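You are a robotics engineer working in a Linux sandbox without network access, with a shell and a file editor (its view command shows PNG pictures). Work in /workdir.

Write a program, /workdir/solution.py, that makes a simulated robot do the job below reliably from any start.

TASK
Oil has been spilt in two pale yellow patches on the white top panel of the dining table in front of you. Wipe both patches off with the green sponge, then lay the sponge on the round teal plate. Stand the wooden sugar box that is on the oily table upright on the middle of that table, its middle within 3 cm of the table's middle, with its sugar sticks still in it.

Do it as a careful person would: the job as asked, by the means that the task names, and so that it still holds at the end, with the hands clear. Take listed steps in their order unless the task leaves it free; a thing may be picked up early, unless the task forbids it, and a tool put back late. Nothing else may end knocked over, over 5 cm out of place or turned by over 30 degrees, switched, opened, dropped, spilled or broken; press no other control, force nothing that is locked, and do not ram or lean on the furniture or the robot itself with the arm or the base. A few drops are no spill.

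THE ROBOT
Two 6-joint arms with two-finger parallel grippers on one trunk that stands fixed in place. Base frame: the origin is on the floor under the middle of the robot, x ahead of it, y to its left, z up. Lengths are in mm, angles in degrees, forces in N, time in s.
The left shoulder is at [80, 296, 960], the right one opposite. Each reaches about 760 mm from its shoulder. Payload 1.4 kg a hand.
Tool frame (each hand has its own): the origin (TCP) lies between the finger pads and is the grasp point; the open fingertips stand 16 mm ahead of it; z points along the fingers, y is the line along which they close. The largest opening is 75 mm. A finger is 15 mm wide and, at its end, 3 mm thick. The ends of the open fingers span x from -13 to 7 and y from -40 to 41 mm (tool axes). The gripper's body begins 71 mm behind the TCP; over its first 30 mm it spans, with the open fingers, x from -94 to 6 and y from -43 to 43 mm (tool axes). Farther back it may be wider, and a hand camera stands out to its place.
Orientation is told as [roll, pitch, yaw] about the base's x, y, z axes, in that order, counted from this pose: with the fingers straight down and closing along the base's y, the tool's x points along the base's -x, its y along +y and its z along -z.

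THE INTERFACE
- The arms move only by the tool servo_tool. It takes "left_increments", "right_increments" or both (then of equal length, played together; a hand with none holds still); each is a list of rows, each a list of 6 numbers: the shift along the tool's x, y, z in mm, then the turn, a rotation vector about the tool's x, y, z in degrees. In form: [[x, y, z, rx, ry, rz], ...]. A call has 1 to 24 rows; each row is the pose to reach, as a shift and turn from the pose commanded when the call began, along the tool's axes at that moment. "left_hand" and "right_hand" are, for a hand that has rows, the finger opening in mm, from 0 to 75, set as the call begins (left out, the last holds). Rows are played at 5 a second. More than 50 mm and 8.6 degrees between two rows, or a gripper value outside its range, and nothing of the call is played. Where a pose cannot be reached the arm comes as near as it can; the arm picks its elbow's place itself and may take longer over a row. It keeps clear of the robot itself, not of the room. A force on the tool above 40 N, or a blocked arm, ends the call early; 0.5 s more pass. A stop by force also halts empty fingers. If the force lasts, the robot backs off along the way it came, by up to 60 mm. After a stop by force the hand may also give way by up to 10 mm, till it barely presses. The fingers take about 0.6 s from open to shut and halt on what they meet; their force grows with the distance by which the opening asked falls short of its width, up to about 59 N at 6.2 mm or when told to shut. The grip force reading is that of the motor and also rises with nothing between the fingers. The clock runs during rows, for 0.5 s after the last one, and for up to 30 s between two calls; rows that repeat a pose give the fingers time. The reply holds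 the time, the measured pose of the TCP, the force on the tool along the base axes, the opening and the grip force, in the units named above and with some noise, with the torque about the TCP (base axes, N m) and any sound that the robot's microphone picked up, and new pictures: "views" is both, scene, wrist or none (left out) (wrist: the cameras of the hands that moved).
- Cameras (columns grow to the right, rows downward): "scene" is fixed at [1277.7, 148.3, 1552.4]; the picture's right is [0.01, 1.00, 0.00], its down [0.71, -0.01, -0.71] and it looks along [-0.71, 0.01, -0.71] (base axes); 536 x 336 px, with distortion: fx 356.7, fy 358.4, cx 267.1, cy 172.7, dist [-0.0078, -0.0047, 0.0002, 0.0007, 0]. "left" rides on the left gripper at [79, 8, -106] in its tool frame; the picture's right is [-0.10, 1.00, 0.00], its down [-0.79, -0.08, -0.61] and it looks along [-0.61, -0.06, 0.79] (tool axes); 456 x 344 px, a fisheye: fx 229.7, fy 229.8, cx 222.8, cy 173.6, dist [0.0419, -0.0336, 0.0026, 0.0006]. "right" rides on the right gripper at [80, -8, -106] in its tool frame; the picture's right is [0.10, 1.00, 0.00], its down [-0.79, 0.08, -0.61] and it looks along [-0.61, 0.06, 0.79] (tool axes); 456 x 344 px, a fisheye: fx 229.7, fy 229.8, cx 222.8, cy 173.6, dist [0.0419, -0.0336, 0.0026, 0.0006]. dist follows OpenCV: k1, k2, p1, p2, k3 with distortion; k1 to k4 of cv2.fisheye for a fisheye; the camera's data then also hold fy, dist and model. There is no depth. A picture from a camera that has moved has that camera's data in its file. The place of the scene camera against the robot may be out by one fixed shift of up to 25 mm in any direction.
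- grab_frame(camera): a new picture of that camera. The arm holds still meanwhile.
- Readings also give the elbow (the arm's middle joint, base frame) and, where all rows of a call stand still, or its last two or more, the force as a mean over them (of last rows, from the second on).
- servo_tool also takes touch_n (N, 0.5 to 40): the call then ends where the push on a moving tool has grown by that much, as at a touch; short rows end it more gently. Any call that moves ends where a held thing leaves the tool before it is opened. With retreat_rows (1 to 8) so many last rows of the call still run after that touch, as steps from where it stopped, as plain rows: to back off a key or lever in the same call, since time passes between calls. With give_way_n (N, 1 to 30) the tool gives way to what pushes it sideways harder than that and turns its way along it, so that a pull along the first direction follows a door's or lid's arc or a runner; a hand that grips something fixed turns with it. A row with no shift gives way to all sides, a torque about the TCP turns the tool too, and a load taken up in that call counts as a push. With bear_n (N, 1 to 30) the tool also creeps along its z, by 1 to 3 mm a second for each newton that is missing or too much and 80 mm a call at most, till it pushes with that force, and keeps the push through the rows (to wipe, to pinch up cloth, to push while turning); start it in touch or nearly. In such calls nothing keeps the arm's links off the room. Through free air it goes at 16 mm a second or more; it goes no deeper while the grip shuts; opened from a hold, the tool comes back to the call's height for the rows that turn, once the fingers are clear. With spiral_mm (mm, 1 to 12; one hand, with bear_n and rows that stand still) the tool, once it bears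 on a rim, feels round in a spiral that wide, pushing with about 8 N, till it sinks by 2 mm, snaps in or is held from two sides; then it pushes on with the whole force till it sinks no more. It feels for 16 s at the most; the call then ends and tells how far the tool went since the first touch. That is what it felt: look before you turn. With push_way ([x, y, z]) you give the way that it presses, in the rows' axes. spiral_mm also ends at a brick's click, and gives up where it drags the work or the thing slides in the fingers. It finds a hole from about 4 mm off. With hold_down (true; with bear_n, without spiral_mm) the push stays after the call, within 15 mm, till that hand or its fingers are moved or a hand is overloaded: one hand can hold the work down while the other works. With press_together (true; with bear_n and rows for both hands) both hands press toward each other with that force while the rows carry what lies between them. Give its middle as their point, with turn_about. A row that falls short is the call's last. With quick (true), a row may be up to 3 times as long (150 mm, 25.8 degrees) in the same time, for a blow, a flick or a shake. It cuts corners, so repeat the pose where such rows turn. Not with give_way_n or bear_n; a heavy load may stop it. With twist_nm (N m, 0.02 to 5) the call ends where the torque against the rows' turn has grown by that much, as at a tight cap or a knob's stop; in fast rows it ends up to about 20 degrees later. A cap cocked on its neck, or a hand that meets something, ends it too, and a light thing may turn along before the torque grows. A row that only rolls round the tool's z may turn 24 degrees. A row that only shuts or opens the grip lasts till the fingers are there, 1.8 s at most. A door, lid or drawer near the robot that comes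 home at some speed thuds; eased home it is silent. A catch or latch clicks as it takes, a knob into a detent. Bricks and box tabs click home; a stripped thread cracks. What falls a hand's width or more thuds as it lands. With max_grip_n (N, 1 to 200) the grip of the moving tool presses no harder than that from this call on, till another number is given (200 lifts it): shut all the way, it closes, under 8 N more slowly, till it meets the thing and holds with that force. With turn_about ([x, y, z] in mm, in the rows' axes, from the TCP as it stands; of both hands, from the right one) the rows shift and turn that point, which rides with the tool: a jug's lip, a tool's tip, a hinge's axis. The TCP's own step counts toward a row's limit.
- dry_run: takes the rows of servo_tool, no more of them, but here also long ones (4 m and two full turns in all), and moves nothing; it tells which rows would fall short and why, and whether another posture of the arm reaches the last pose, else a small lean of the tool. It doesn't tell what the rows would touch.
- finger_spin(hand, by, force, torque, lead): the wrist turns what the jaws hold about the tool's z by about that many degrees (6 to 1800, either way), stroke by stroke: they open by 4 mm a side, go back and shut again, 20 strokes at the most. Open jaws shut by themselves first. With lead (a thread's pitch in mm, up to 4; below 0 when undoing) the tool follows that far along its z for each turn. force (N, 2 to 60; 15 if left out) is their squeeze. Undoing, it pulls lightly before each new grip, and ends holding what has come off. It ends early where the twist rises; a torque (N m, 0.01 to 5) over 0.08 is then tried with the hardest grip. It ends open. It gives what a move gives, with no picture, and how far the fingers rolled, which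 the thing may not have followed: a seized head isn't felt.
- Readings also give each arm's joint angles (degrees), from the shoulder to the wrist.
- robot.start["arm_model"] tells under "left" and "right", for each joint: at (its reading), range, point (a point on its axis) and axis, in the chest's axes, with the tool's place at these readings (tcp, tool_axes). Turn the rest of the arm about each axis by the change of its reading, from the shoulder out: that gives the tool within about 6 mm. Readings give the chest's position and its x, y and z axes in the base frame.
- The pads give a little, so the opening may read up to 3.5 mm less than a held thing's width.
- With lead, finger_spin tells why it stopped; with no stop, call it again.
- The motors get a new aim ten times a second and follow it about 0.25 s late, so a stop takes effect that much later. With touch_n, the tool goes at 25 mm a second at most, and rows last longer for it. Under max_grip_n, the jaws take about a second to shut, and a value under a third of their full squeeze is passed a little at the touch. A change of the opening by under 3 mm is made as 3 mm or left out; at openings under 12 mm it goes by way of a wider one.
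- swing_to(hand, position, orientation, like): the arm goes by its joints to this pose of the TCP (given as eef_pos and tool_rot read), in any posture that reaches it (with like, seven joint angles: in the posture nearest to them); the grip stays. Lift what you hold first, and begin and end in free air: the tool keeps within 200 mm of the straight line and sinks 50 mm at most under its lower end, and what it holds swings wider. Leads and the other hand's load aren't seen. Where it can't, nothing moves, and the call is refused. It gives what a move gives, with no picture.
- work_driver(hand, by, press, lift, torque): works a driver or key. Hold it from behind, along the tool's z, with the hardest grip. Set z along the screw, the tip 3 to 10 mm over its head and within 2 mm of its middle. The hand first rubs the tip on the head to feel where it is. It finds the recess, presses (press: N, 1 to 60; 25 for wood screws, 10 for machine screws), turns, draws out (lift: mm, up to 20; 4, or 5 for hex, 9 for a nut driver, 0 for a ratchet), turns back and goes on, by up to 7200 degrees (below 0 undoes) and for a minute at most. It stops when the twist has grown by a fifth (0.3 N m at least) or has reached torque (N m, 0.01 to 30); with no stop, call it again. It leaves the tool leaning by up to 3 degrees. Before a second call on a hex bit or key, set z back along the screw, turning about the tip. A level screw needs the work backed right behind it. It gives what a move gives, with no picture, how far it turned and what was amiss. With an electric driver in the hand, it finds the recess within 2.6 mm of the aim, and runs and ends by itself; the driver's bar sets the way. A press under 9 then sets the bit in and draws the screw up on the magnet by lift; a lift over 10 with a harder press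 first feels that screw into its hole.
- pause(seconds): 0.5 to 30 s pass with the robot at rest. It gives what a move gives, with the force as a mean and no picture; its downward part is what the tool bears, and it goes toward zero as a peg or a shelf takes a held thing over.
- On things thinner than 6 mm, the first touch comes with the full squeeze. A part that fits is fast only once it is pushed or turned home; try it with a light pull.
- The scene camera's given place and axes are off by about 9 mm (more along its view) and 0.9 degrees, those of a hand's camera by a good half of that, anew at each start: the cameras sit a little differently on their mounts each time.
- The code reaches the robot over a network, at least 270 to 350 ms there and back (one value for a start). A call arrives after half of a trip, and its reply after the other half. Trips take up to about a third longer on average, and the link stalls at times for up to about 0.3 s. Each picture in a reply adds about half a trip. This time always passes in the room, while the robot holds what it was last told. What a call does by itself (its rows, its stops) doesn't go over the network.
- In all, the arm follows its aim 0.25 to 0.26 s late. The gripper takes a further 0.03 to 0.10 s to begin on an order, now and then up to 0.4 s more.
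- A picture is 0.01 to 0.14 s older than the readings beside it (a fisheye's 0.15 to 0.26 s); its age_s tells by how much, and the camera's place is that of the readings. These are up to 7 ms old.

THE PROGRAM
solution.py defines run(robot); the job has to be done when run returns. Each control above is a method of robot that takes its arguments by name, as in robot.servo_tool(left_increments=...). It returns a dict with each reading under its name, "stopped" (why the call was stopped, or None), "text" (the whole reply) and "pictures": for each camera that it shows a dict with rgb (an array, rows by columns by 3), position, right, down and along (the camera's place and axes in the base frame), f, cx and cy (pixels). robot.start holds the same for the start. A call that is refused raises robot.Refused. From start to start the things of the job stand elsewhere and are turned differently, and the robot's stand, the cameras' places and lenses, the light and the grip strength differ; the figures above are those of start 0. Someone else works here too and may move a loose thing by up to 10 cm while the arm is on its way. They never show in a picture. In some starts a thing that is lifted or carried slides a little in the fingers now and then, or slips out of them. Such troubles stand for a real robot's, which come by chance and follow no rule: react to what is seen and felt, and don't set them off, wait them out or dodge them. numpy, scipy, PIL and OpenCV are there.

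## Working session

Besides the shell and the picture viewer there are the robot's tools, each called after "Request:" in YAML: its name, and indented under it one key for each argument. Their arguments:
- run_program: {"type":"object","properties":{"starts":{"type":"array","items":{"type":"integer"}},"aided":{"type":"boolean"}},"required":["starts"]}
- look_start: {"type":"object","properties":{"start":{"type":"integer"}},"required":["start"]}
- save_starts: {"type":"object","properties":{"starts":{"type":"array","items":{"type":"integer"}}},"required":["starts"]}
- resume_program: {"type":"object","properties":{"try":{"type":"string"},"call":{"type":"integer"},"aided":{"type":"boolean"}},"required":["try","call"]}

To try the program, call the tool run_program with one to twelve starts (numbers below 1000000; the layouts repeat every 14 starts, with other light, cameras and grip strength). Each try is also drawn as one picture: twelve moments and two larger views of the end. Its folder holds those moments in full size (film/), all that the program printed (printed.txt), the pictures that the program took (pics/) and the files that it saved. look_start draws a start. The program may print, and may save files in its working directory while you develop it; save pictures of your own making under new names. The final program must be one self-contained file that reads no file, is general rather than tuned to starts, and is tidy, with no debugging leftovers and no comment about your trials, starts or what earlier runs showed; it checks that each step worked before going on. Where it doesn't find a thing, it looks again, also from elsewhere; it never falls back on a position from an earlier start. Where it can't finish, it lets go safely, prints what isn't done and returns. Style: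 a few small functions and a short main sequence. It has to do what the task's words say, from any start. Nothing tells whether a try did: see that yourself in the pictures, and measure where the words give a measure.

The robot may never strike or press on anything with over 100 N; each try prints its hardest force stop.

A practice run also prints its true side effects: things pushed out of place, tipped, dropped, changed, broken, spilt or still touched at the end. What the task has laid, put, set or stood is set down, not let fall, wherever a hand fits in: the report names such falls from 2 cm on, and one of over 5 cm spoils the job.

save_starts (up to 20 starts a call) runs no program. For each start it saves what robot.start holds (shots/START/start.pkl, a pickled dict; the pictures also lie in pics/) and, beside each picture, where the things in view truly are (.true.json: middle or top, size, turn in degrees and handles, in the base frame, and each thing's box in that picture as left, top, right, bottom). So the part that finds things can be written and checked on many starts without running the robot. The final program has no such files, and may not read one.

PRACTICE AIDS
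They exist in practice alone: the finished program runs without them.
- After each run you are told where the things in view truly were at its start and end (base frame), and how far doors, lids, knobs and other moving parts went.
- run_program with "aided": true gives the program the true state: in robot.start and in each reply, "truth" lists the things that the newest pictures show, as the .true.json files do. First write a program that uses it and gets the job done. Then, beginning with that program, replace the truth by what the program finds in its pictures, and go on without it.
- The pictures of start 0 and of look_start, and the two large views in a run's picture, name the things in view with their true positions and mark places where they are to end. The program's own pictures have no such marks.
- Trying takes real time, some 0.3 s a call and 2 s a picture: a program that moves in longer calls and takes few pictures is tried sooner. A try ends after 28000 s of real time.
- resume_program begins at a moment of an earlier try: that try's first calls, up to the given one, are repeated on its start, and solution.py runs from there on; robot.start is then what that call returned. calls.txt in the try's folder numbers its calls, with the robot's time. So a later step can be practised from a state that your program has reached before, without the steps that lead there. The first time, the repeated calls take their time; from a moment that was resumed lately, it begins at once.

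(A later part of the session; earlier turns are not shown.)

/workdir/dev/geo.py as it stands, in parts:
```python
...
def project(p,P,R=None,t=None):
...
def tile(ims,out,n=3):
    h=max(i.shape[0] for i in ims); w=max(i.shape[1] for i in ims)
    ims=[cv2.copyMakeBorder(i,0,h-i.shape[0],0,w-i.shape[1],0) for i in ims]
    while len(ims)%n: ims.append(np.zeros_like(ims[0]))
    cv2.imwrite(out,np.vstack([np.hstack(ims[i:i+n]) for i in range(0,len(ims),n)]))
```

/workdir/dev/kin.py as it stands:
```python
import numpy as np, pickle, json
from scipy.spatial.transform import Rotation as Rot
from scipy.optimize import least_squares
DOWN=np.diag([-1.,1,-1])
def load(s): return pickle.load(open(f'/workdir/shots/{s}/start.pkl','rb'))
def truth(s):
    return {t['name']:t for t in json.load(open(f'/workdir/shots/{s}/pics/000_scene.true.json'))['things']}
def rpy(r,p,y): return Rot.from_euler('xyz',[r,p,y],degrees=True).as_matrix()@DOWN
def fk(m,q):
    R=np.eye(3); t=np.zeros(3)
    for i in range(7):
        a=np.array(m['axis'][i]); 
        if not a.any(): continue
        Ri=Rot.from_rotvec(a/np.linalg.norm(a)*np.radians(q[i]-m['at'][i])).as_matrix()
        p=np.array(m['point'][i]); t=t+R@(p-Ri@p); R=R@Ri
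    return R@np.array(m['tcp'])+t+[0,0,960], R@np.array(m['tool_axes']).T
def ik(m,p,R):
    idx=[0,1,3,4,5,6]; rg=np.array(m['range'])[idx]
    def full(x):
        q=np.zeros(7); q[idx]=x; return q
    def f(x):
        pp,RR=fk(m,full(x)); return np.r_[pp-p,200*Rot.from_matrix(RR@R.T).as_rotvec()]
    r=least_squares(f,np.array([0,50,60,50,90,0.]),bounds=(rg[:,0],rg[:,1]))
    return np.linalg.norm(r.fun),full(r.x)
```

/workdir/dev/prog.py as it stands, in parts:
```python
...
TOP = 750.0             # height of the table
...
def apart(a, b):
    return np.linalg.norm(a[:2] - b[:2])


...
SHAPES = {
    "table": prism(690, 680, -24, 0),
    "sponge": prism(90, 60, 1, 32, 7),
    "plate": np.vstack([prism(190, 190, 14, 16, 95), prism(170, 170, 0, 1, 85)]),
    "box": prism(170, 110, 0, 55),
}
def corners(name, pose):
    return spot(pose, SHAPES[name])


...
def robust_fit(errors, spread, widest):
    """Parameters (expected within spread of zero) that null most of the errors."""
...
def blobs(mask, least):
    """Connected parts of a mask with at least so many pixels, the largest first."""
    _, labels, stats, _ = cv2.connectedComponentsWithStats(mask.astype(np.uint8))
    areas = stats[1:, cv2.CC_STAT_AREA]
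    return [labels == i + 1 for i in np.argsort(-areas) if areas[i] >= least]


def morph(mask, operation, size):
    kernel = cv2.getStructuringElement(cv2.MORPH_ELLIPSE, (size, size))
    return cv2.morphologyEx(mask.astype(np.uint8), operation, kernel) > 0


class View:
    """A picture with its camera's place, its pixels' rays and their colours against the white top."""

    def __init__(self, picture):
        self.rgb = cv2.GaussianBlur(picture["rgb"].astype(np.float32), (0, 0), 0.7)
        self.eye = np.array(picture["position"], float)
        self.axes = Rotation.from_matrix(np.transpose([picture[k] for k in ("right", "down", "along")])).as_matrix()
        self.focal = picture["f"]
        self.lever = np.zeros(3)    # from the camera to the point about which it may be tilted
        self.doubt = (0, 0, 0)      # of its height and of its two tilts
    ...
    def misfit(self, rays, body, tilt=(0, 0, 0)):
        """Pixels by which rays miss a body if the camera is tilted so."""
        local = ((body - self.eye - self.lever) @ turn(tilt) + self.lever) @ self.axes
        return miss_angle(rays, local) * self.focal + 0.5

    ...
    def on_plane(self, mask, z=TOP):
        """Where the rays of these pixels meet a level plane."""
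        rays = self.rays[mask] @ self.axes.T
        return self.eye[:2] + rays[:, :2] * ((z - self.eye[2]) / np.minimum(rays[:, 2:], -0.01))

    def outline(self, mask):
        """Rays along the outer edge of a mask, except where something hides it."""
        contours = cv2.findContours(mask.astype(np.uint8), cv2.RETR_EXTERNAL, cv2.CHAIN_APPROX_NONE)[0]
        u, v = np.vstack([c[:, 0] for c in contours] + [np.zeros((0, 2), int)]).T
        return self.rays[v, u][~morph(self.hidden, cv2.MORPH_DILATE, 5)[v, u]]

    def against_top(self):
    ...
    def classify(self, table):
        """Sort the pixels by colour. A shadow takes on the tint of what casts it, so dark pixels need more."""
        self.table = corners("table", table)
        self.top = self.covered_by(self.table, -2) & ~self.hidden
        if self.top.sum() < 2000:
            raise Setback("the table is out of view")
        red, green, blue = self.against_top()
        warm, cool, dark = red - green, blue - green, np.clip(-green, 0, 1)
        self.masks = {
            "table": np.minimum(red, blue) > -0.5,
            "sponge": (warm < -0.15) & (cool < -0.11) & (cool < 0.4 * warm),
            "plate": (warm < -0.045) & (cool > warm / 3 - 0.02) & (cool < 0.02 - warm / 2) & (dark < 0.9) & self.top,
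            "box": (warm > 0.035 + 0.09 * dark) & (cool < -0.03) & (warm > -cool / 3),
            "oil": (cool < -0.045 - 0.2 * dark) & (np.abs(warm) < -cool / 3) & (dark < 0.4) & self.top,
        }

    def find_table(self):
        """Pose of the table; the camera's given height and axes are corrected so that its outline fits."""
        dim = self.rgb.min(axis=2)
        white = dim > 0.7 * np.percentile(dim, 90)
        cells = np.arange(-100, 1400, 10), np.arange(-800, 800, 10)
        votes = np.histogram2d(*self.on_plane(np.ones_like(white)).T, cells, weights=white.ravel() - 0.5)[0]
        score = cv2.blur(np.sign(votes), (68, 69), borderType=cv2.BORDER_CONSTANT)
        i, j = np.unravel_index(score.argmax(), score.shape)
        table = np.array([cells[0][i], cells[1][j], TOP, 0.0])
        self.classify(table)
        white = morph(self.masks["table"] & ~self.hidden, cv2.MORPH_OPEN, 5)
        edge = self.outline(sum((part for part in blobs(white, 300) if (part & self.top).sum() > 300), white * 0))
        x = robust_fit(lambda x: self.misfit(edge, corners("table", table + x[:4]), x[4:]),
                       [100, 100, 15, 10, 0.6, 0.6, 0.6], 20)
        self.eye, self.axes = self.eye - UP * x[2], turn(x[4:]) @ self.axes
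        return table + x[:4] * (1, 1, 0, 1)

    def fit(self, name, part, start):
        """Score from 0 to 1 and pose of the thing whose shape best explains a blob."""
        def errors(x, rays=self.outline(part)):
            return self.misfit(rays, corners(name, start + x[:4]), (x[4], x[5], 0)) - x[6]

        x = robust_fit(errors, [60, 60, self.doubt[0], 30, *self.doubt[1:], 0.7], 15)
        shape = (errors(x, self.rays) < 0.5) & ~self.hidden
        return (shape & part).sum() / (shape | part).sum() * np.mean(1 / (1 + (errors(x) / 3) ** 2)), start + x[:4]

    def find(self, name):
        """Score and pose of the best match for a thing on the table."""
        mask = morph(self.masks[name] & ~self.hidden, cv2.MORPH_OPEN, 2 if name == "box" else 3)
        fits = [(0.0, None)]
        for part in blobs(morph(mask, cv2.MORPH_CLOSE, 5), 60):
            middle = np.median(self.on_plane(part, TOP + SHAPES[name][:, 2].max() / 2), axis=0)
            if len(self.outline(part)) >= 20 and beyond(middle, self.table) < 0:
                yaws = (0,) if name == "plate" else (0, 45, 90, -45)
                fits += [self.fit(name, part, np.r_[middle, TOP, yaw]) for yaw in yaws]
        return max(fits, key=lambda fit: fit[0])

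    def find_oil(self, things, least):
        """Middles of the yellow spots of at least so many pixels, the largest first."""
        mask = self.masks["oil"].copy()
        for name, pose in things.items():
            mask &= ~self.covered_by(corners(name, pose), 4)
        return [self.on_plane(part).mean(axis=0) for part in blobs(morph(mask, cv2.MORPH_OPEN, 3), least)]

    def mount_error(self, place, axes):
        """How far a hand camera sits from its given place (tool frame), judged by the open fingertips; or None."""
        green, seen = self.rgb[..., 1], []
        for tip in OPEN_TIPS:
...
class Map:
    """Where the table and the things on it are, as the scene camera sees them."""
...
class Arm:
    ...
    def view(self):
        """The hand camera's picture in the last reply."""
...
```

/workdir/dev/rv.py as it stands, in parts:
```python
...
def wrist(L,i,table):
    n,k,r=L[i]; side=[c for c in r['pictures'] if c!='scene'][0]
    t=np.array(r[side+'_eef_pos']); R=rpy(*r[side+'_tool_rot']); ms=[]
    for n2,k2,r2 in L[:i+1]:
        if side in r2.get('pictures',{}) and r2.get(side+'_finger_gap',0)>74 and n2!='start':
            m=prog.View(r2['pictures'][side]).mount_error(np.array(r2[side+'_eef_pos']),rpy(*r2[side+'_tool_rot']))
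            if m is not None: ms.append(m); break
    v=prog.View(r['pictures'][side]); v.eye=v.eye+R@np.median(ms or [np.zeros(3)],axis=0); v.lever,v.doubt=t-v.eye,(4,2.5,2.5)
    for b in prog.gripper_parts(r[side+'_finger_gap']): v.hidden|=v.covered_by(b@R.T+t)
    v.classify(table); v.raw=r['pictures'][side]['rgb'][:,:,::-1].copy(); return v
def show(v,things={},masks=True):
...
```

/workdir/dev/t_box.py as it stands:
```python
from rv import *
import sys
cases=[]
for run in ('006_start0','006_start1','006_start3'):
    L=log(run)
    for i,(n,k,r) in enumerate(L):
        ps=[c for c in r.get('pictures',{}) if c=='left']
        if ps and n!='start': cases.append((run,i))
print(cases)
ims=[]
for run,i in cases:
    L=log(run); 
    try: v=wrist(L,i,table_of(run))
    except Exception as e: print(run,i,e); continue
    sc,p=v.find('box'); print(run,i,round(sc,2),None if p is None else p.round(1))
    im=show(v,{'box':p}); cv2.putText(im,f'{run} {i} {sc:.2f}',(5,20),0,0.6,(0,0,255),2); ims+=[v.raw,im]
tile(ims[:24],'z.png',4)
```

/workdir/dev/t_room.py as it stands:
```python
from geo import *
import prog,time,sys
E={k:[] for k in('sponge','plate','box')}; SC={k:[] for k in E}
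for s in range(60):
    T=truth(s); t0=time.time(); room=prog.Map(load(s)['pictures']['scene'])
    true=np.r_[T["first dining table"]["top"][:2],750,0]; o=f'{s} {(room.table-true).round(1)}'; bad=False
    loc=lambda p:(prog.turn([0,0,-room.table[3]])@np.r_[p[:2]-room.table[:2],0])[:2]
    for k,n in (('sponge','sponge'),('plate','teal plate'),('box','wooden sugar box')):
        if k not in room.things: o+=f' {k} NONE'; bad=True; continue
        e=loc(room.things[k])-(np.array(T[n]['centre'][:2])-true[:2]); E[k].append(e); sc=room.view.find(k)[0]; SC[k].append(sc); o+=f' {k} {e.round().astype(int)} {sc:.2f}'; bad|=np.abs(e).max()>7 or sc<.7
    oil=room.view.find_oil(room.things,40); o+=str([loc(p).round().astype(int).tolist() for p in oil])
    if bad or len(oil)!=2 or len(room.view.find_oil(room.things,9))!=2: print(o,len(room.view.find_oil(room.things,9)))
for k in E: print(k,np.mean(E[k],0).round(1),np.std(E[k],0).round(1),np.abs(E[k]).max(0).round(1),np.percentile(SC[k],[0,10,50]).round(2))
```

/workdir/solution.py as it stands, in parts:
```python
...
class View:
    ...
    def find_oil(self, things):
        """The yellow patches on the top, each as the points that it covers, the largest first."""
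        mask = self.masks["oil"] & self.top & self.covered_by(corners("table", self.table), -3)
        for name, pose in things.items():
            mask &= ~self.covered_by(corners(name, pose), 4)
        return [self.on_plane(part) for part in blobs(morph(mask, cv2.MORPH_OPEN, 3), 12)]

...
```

View /workdir/dev/z.png

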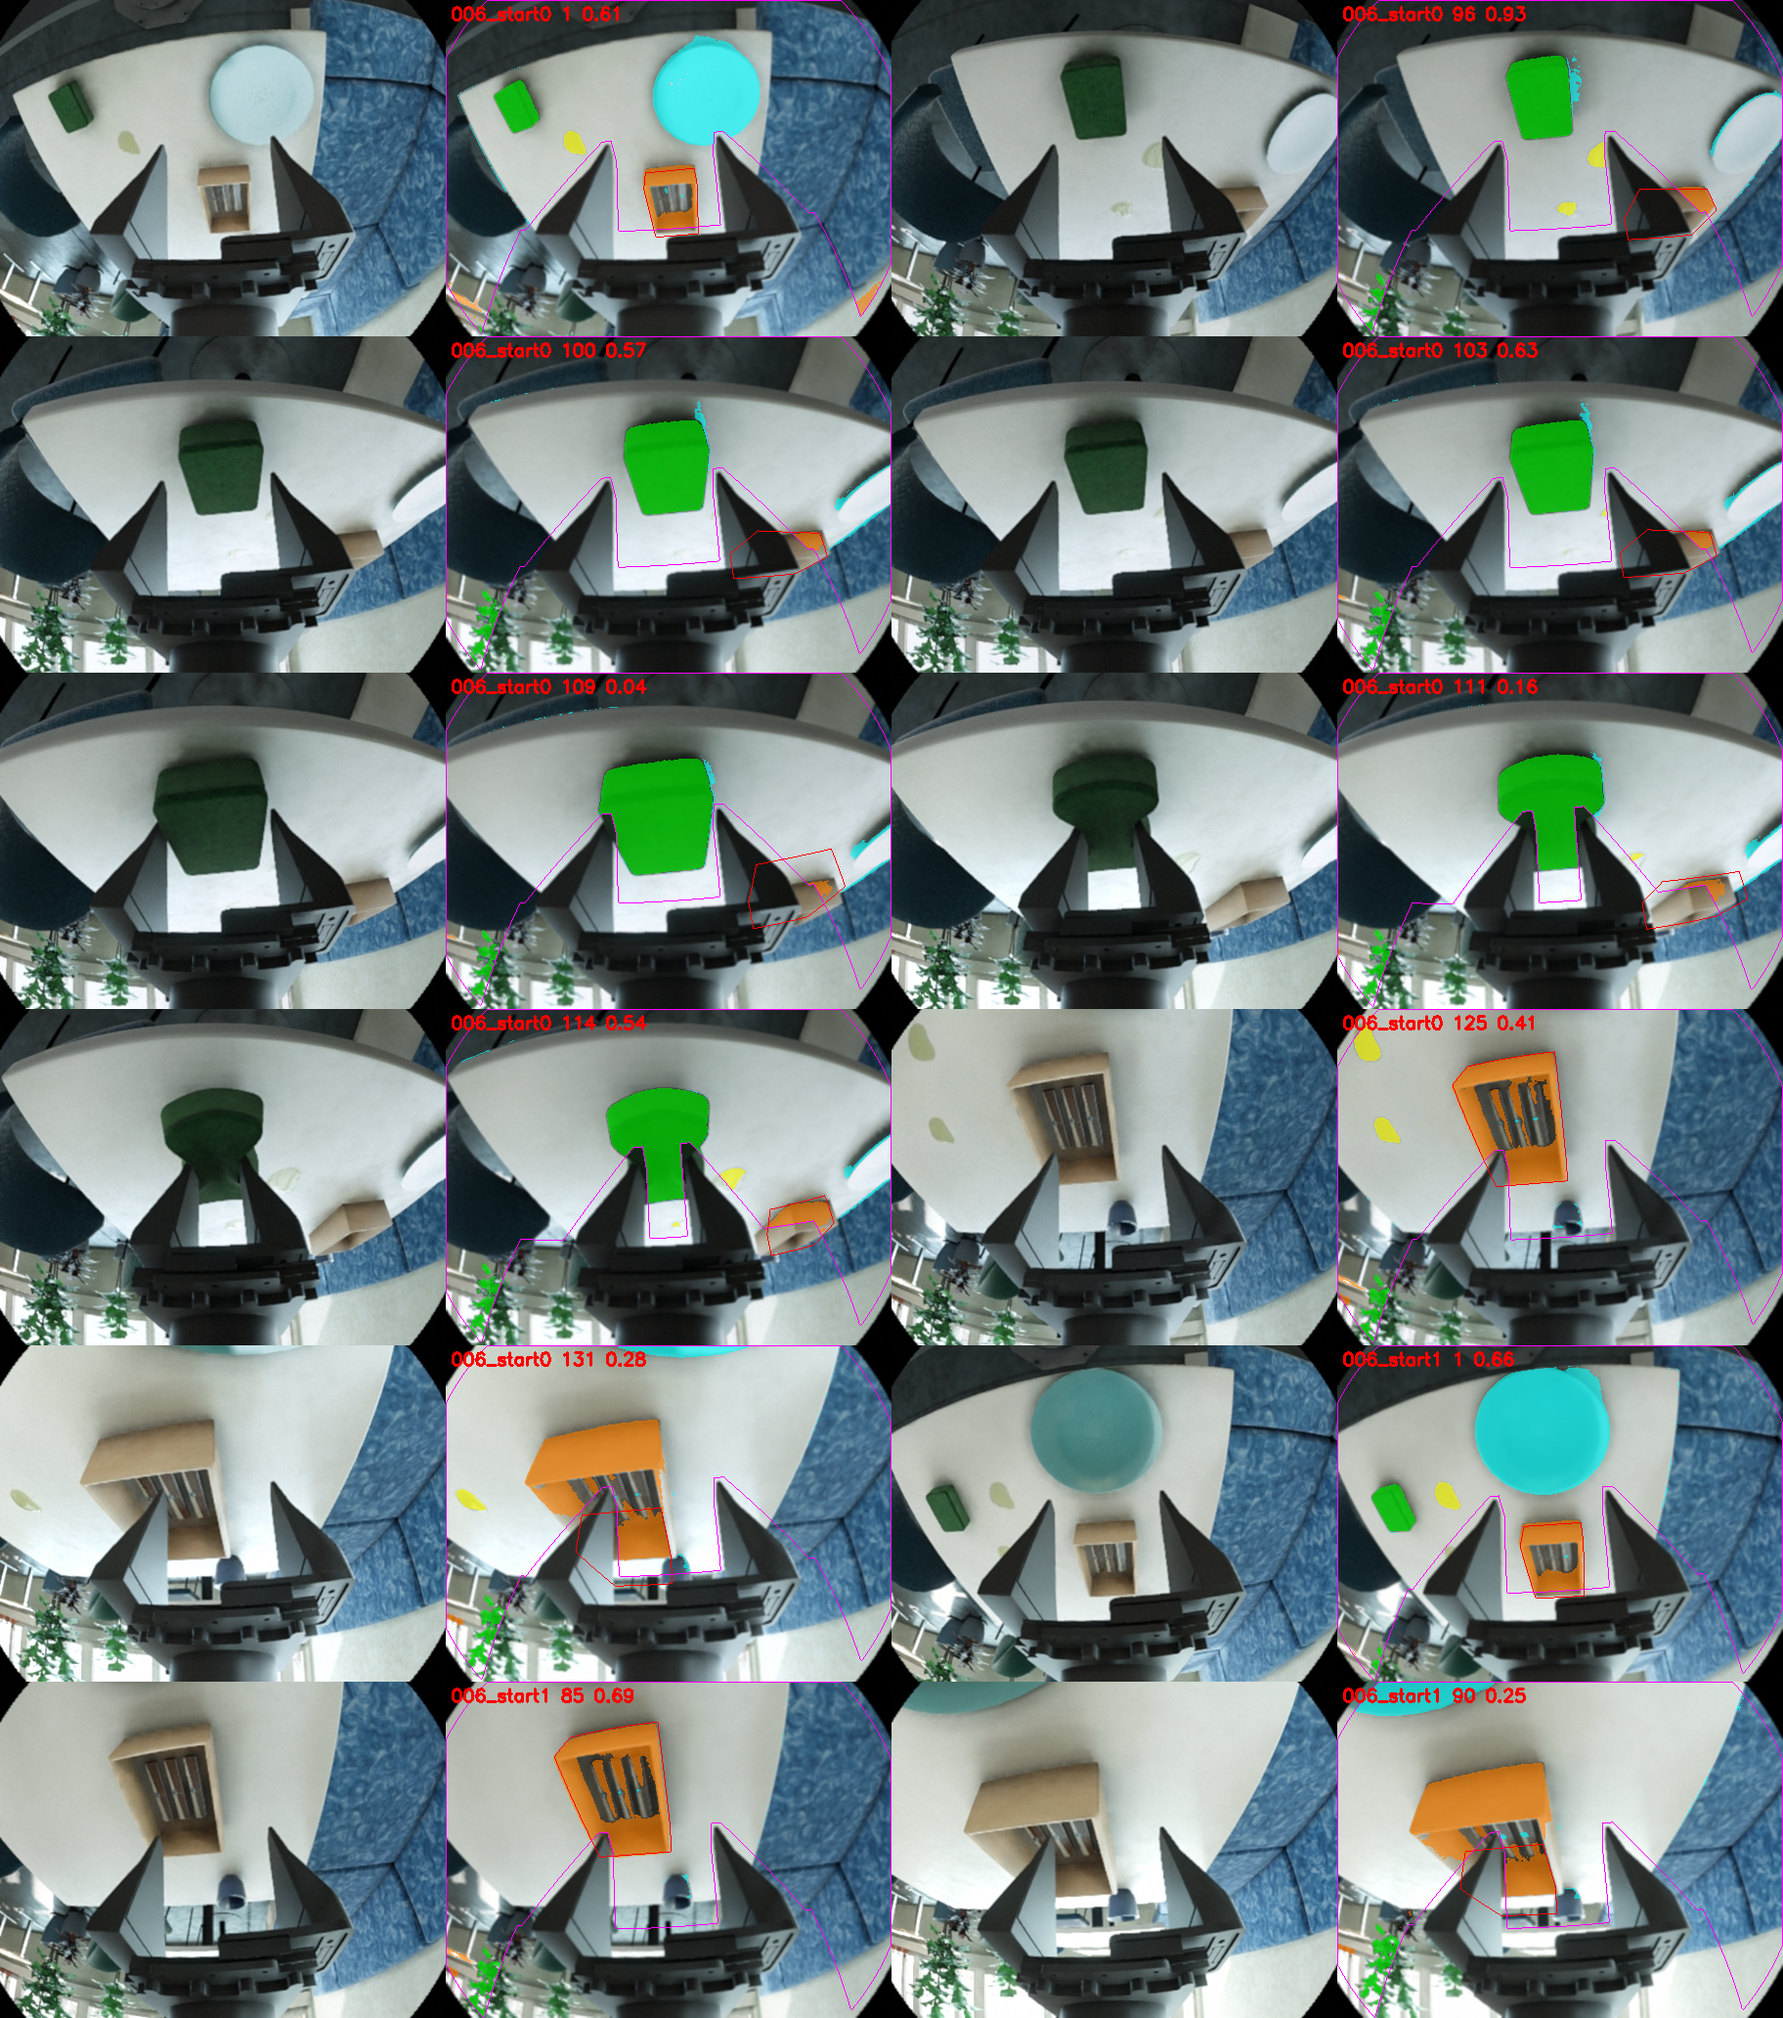

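```bash
cd /workdir/dev; python - <<'EOF'
s=open('prog.py').read()
s=s.replace('''class View:
    """A picture''','''def filled(mask):
    """The convex hull of a mask."""
    hull = cv2.convexHull(cv2.findNonZero(mask.astype(np.uint8)))
    return cv2.fillConvexPoly(np.zeros(mask.shape, np.uint8), hull, 1) > 0


class View:
    """A picture''')
s=s.replace('''    def outline(self, mask):
        """Rays along the outer edge of a mask, except where something hides it."""
        contours = cv2.findContours(mask.astype(np.uint8), cv2.RETR_EXTERNAL, cv2.CHAIN_APPROX_NONE)[0]
        u, v = np.vstack([c[:, 0] for c in contours] + [np.zeros((0, 2), int)]).T
        return self.rays[v, u][~morph(self.hidden, cv2.MORPH_DILATE, 5)[v, u]]
''','''    def outline(self, mask, field):
        """Rays along the outer edge of a mask, as far as that runs inside a field of view."""
        contours = cv2.findContours(mask.astype(np.uint8), cv2.RETR_EXTERNAL, cv2.CHAIN_APPROX_NONE)[0]
        u, v = np.vstack([c[:, 0] for c in contours] + [np.zeros((0, 2), int)]).T
        return self.rays[v, u][morph(field, cv2.MORPH_ERODE, 5)[v, u]]
''')
s=s.replace(''' & (dark < 0.9) & self.top,''',''' & (dark < 0.9),''')
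s=s.replace(''' & (dark < 0.4) & self.top,''',''' & (dark < 0.4),''')
s=s.replace('''        edge = self.outline(sum((part for part in blobs(white, 300) if (part & self.top).sum() > 300), white * 0))
''','''        parts = [part for part in blobs(white, 300) if (part & self.top).sum() > 300]
        edge = self.outline(sum(parts, white * 0), ~self.hidden)
''')
a=s.index('    def fit(self, name, part, start):'); b=s.index('    def find_oil(')
s=s[:a]+'''    def fit(self, name, part, start):
        """Score from 0 to 1 and pose of the thing whose shape best explains a blob."""
        def errors(x, rays=self.outline(part, self.top)):
            return self.misfit(rays, corners(name, start + x[:4]), (x[4], x[5], 0)) - x[6]

        x = robust_fit(errors, [60, 60, self.doubt[0], 30, *self.doubt[1:], 0.7], 15)
        shape = errors(x, self.rays) < 0.5
        shown = shape & self.top
        overlap = (shown & part).sum() / (shown | part).sum()
        share = shown.sum() / max(shape.sum(), 1)
        return overlap * min(1, 2 * share) * np.mean(1 / (1 + (errors(x) / 3) ** 2)), start + x[:4]

    def find(self, name):
        """Score and pose of the best match for a thing on the table. Its colour may show in several blobs."""
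        length, _, height = np.ptp(SHAPES[name], axis=0)
        mask = morph(self.masks[name] & self.top, cv2.MORPH_OPEN, 2 if name == "box" else 3)
        parts = blobs(morph(mask, cv2.MORPH_CLOSE, 5), 40)[:3]
        middles = [np.median(self.on_plane(part, TOP + height / 2), axis=0) for part in parts]
        groups = {(i,) for i in range(len(parts))}
        groups |= {tuple(i for i, m in enumerate(middles) if apart(m, middle) < length) for middle in middles}
        fits = [(0.0, None)]
        for group in groups:
            part = filled(sum(parts[i] for i in group)) & self.top
            if len(self.outline(part, self.top)) >= 20:
                middle = np.median(self.on_plane(part, TOP + height / 2), axis=0)
                yaws = (0,) if name == "plate" else (0, 45, 90, -45)
                fits += [self.fit(name, part, np.r_[middle, TOP, yaw]) for yaw in yaws]
        return max(fits, key=lambda fit: fit[0])

'''+s[b:]
s=s.replace('''        mask = self.masks["oil"].copy()
''','''        mask = self.masks["oil"] & self.top
''')
open('prog.py','w').write(s)
EOF
time python t_box.py; time python t_room.py
```

```text
[('006_start0', 1), ('006_start0', 96), ('006_start0', 100), ('006_start0', 103), ('006_start0', 109), ('006_start0', 111), ('006_start0', 114), ('006_start0', 125), ('006_start0', 131), ('006_start1', 1), ('006_start1', 85), ('006_start1', 90), ('006_start3', 1), ('006_start3', 89), ('006_start3', 93), ('006_start3', 96), ('006_start3', 102)]
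006_start0 1 0.98 [6.207e+02 2.313e+02 7.496e+02 7.000e-01]
006_start0 96 0.29 [577.8 193.2 749.8  88.9]
006_start0 100 0.16 [558.  169.1 750.3  79.2]
006_start0 103 0.15 [558.8 172.4 750.3  77.6]
006_start0 109 0.03 [494.9 132.3 749.1  15.4]
006_start0 111 0.12 [548.  195.2 750.8  95. ]
006_start0 114 0.57 [586.8 216.5 750.3  26.8]
006_start0 125 0.98 [6.189e+02 2.232e+02 7.494e+02 7.000e-01]
006_start0 131 0.92 [618.1 223.6 745.4  -1.6]
006_start1 1 0.97 [6.105e+02 1.607e+02 7.499e+02 4.000e-01]
006_start1 85 0.98 [ 6.098e+02  1.633e+02  7.500e+02 -5.000e-01]
006_start1 90 0.88 [608.5 160.4 746.2  -3. ]
006_start3 1 0.97 [671.3 263.9 750.1   2.3]
006_start3 89 0.97 [681.7 269.3 748.4  -1.8]
006_start3 93 0.73 [691.5 261.3 746.2  -8.8]
006_start3 96 0.75 [688.5 264.7 744.   -8.2]
006_start3 102 0.81 [710.7 267.8 749.6  -5.8]
3 [16.3 11.7  0.  -0.2] sponge [0 0] 0.96 plate [10 -6] 0.84 box [ 2 -1] 0.96[[-8, -110], [-160, -62]] 2
8 [12.5  2.8  0.  -0.4] sponge [-2  0] 0.96 plate [ 9 -1] 0.87 box [-2  1] 0.90[[-11, -110], [-161, -62]] 2
10 [-8.1  4.3  0.   0.2] sponge [1 1] 0.96 plate [13 -7] 0.93 box [2 0] 0.96[[-8, -109], [-159, -61]] 2
13 [-23.7 -10.    0.    0.7] sponge [2 1] 0.97 plate [18 -1] 0.83 box [0 1] 0.93[[-6, -111], [-158, -63]] 2
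14 [1.9 0.7 0.  0.3] sponge [0 1] 0.94 plate [11 -8] 0.79 box [1 1] 0.97[[-9, -110], [-161, -61]] 2
15 [ -9.6 -18.7   0.    0.9] sponge [-1  0] 0.96 plate [  7 -13] 0.82 box [-4  1] 0.86[[-10, -109], [-159, -61]] 2
16 [-9.9  6.6  0.  -0.7] sponge [0 0] 0.94 plate [16 -4] 0.83 box [1 1] 0.95[[-7, -110], [-159, -62]] 2
22 [-7.1 10.3  0.   0.1] sponge [1 0] 0.98 plate [8 0] 0.92 box [0 0] 0.95[[-7, -110], [-158, -63]] 2
24 [  9.4 -15.4   0.    0.7] sponge [1 0] 0.95 plate [16 -3] 0.92 box [1 1] 0.96[[-7, -110], [-159, -62]] 2
25 [-3.6 -3.2  0.  -0. ] sponge [1 0] 0.95 plate [14 -5] 0.93 box [3 1] 0.95[[-7, -110], [-159, -61]] 2
28 [ 7.   0.7  0.  -0.4] sponge [0 0] 0.96 plate [ 10 -12] 0.65 box [ 1 -1] 0.97[[-160, -62], [-10, -114]] 2
30 [-7.  -1.2  0.   0.4] sponge [0 0] 0.97 plate [11 -1] 0.86 box [2 1] 0.95[[-6, -110], [-158, -62]] 2
31 [10.6  1.6  0.  -0.2] sponge [0 1] 0.94 plate [ 9 -2] 0.89 box [2 0] 0.96[[-7, -109], [-159, -61]] 2
33 [-14.4   3.2   0.    0.4] sponge [0 0] 0.95 plate [10 -1] 0.85 box [2 1] 0.96[[-8, -110], [-159, -62]] 2
34 [-3.4 10.   0.  -0. ] sponge [-1 -1] 0.97 plate [ 1 -7] 0.82 box [ 2 -4] 0.96[[-161, -63], [-9, -111]] 2
38 [-9.4 -9.   0.   0. ] sponge [0 0] 0.96 plate [  3 -11] 0.95 box [ 1 -3] 0.97[[-160, -62], [-8, -111]] 2
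40 [21.1 12.9  0.  -0.3] sponge [0 0] 0.96 plate [ 3 -6] 0.70 box [ 2 -2] 0.90[[-10, -110], [-159, -61]] 2
41 [ 0.7 26.5  0.  -1.2] sponge [1 0] 0.95 plate [10 -5] 0.86 box [2 0] 0.94[[-7, -110], [-159, -62]] 2
42 [-2.6  7.   0.  -0.9] sponge [-1  0] 0.94 plate [13 -6] 0.78 box [1 2] 0.94[[-8, -110], [-160, -61]] 2
50 [ 3.1 -6.   0.   0.6] sponge [-1  1] 0.94 plate [11 -3] 0.86 box [2 1] 0.95[[-8, -109], [-159, -61]] 2
52 [-7.6  5.7  0.  -0.4] sponge [0 1] 0.94 plate [ 18 -12] 0.91 box [2 1] 0.95[[-7, -109], [-159, -61]] 2
55 [ -2.  -12.1   0.    0.3] sponge [0 1] 0.95 plate [9 2] 0.87 box [ 0 -1] 0.94[[-8, -110], [-160, -63]] 2
58 [ 10.7 -12.7   0.    0.4] sponge [-2 -1] 0.96 plate [ 10 -10] 0.89 box [ 0 -2] 0.95[[-11, -111], [-160, -62]] 2
sponge [0.  0.2] [0.9 0.7] [2.6 1.6] [0.93 0.94 0.96]
plate [ 5.3 -3. ] [5.3 3.8] [18.4 13.1] [0.65 0.79 0.89]
box [1.  0.2] [1.8 1.7] [4.1 3.8] [0.86 0.92 0.95]
real	0m6.208s
user	0m6.112s
sys	0m0.278s

real	1m1.010s
user	1m5.445s
sys	0m1.650s
```

```bash
cd /workdir/dev; cat > t_plate.py <<'EOF'
from rv import *
import sys
ims=[]
for s in map(int,sys.argv[1:]):
    p=load(s)['pictures']['scene']; room=prog.Map(p); v=room.view
    c=project(p,np.r_[room.things['plate'][:2],760][None],v.axes,v.eye)[0].astype(int)
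    sl=np.s_[max(c[1]-35,0):c[1]+35,c[0]-50:c[0]+50]
    for im in (p['rgb'][:,:,::-1],show(v,{'plate':room.things['plate']})):
        im=cv2.resize(im[sl],None,fx=4,fy=4,interpolation=cv2.INTER_NEAREST); cv2.putText(im,str(s),(5,20),0,0.7,(0,0,255),2); ims.append(im)
tile(ims,'z.png',4)
EOF
python t_plate.py 13 16 52 28 15 38 6 51 0 24
```

```text
(no output)
```

View /workdir/dev/z.png

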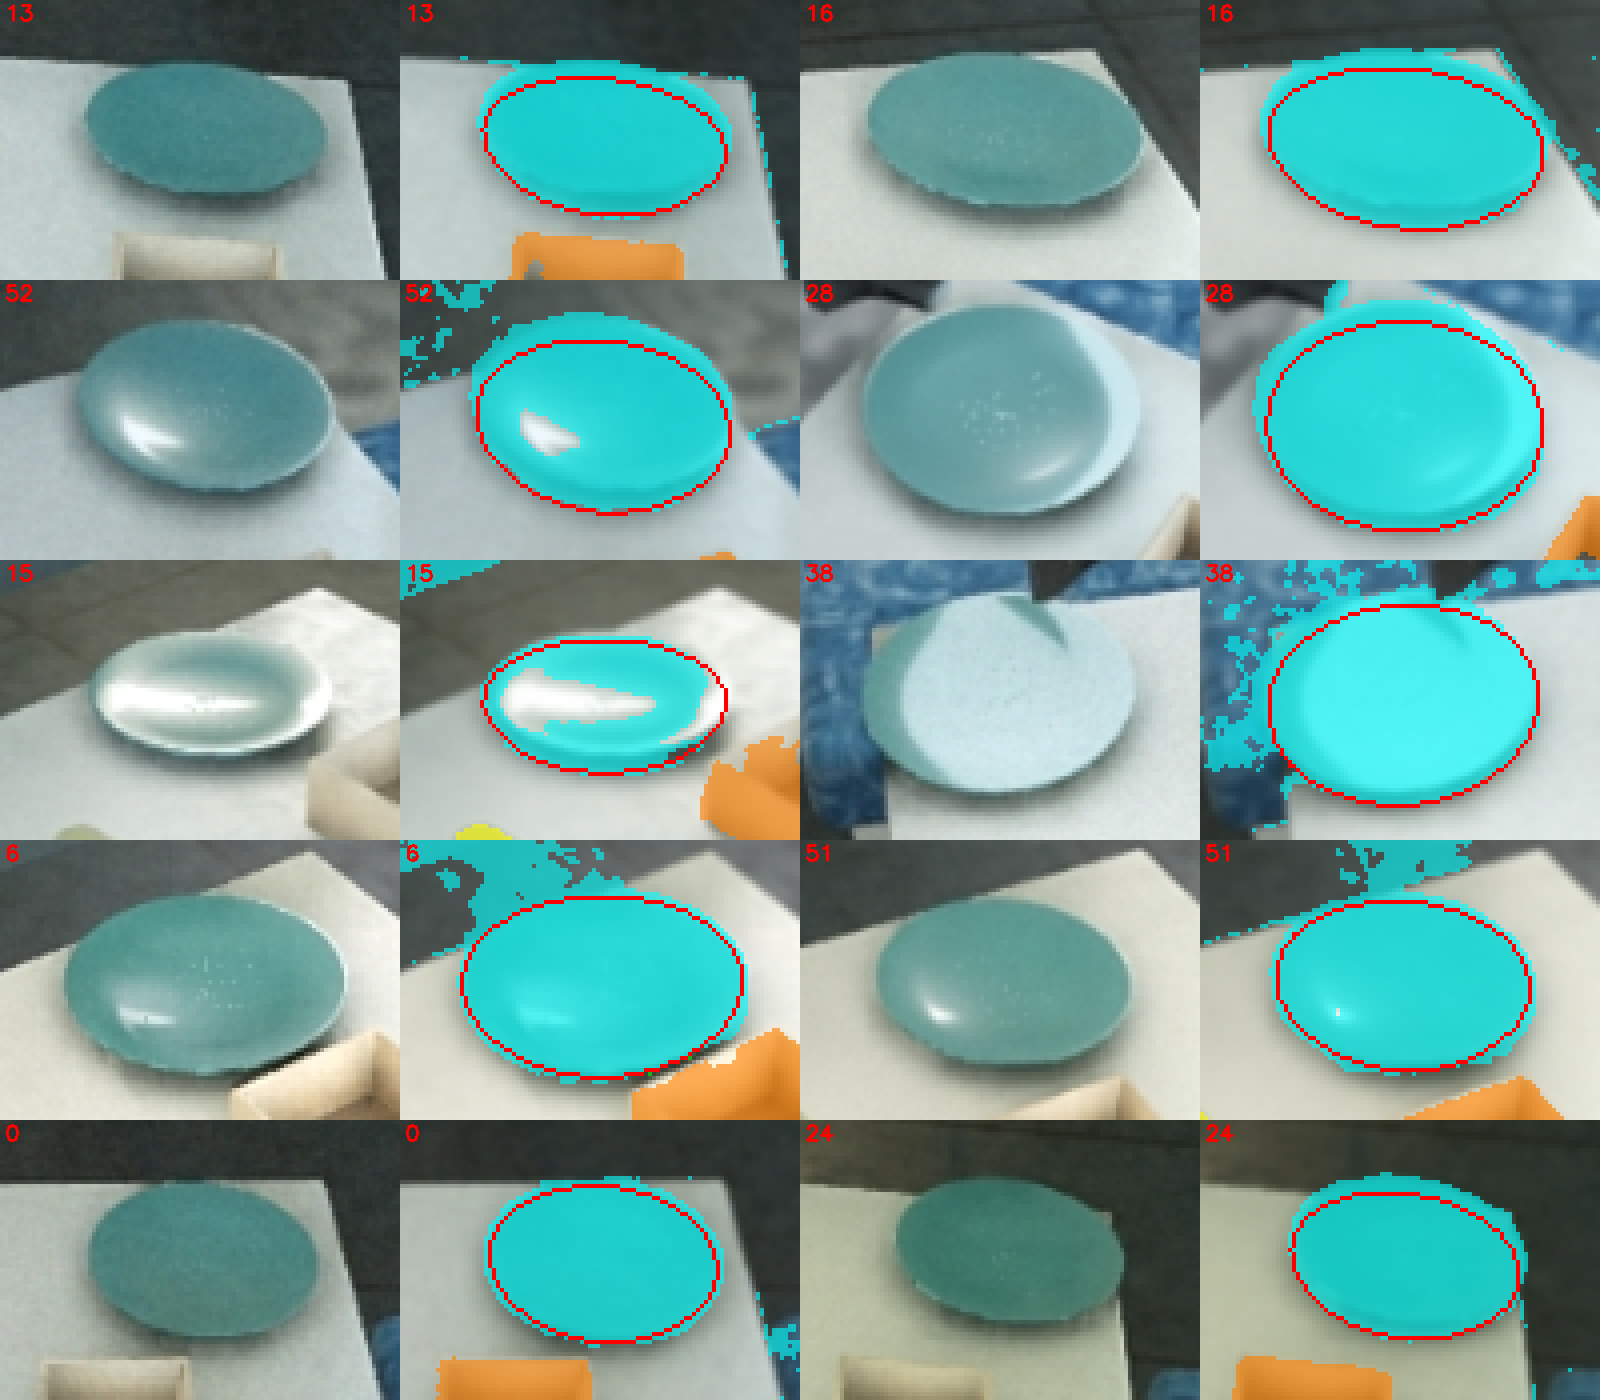

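```bash
cd /workdir/dev; for k in 0.2 0.3 0.4; do sed "s/\"plate\": (warm < -0.045)/\"plate\": (warm < -0.04 - $k * dark)/" prog.py > /tmp/prog_$k.py; mkdir -p /tmp/v$k; cp /tmp/prog_$k.py /tmp/v$k/prog.py; cp t_room.py geo.py kin.py /tmp/v$k/; (cd /tmp/v$k; OMP_NUM_THREADS=1 python t_room.py > out.txt 2>&1 &) ; done; sleep 75; tail -n 12 /tmp/v*/out.txt; nproc
```

```text
==> /tmp/v0.2/out.txt <==

==> /tmp/v0.3/out.txt <==

==> /tmp/v0.4/out.txt <==
2
```

```bash
sleep 30; tail -n 12 /tmp/v*/out.txt
```

```text
==> /tmp/v0.2/out.txt <==
15 [ -9.6 -18.7   0.    0.9] sponge [-1  0] 0.96 plate [-17 -13] 0.58 box [-4  1] 0.86[[-10, -109], [-159, -61]] 2
26 [-11.1 -10.6   0.    0.4] sponge [0 0] 0.97 plate [-8  0] 0.67 box [ 1 -1] 0.92[[-8, -110], [-159, -62]] 2
40 [21.1 12.9  0.  -0.3] sponge [0 0] 0.96 plate [-8 -3] 0.72 box [ 2 -2] 0.90[[-10, -110], [-159, -61]] 2
45 [-4.   5.   0.  -0.2] sponge [0 0] 0.97 plate [-56  39] 0.40 box [ 1 -4] 0.95[[-9, -110], [-159, -62]] 2
54 [0.2 0.4 0.  0.2] sponge [3 0] 0.96 plate [-16  -1] 0.87 box [3 1] 0.93[[-7, -111], [-158, -62]] 2
sponge [0.  0.2] [0.9 0.7] [2.6 1.6] [0.93 0.94 0.96]
plate [-3.5  0.4] [7.6 5.4] [55.8 38.6] [0.4  0.91 0.95]
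box [1.  0.2] [1.8 1.7] [4.1 3.8] [0.86 0.92 0.95]

==> /tmp/v0.3/out.txt <==
1 [ 8.2  0.6  0.  -0.2] sponge [1 1] 0.93 plate [-7  3] 0.93 box [3 0] 0.96[[-8, -109], [-158, -61]] 2
13 [-23.7 -10.    0.    0.7] sponge [2 1] 0.97 plate [-7  0] 0.93 box [0 1] 0.93[[-6, -111], [-158, -63]] 2
15 [ -9.6 -18.7   0.    0.9] sponge [-1  0] 0.96 plate [-21 -14] 0.51 box [-4  1] 0.86[[-10, -109], [-159, -61]] 2
26 [-11.1 -10.6   0.    0.4] sponge [0 0] 0.97 plate [-14  -5] 0.61 box [ 1 -1] 0.92[[-8, -110], [-159, -62]] 2
40 [21.1 12.9  0.  -0.3] sponge [0 0] 0.96 plate [-11  -2] 0.66 box [ 2 -2] 0.90[[-10, -110], [-159, -61]] 2
45 [-4.   5.   0.  -0.2] sponge [0 0] 0.97 plate [-55  41] 0.39 box [ 1 -4] 0.95[[-9, -110], [-159, -62]] 2
54 [0.2 0.4 0.  0.2] sponge [3 0] 0.96 plate [-16  -2] 0.88 box [3 1] 0.93[[-7, -111], [-158, -62]] 2
sponge [0.  0.2] [0.9 0.7] [2.6 1.6] [0.93 0.94 0.96]
plate [-4.7  0.8] [7.5 5.8] [55.1 41.4] [0.39 0.9  0.96]
box [1.  0.2] [1.8 1.7] [4.1 3.8] [0.86 0.92 0.95]

==> /tmp/v0.4/out.txt <==
0 [26.8  3.7  0.  -0.1] sponge [-1  0] 0.94 plate [-8  0] 0.95 box [-1  1] 0.94[[-11, -110], [-162, -62]] 2
1 [ 8.2  0.6  0.  -0.2] sponge [1 1] 0.93 plate [-9  3] 0.94 box [3 0] 0.96[[-8, -109], [-158, -61]] 2
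13 [-23.7 -10.    0.    0.7] sponge [2 1] 0.97 plate [-9  0] 0.93 box [0 1] 0.93[[-6, -111], [-158, -63]] 2
15 [ -9.6 -18.7   0.    0.9] sponge [-1  0] 0.96 plate NONE box [-4  1] 0.86[[-10, -109], [-159, -61]] 2
26 [-11.1 -10.6   0.    0.4] sponge [0 0] 0.97 plate [-23 -12] 0.39 box [ 1 -1] 0.92[[-8, -110], [-159, -62]] 2
40 [21.1 12.9  0.  -0.3] sponge [0 0] 0.96 plate [-16  -8] 0.57 box [ 2 -2] 0.90[[-10, -110], [-159, -61]] 2
41 [ 0.7 26.5  0.  -1.2] sponge [1 0] 0.95 plate [-8  2] 0.94 box [2 0] 0.94[[-7, -110], [-159, -62]] 2
45 [-4.   5.   0.  -0.2] sponge [0 0] 0.97 plate [-62  48] 0.38 box [ 1 -4] 0.95[[-9, -110], [-159, -62]] 2
54 [0.2 0.4 0.  0.2] sponge [3 0] 0.96 plate [-27  -5] 0.77 box [3 1] 0.93[[-7, -111], [-158, -62]] 2
sponge [0.  0.2] [0.9 0.7] [2.6 1.6] [0.93 0.94 0.96]
plate [-5.5  1. ] [8.8 6.7] [62.1 47.7] [0.38 0.93 0.95]
box [1.  0.2] [1.8 1.7] [4.1 3.8] [0.86 0.92 0.95]
```

```bash
cd /workdir/dev; sed -i 's/"plate": (warm < -0.045)/"plate": (warm < -0.04 - 0.2 * dark)/' prog.py; python t_plate.py 15 26 40 45 54 13 52 38 12 1
```

```text
(no output)
```

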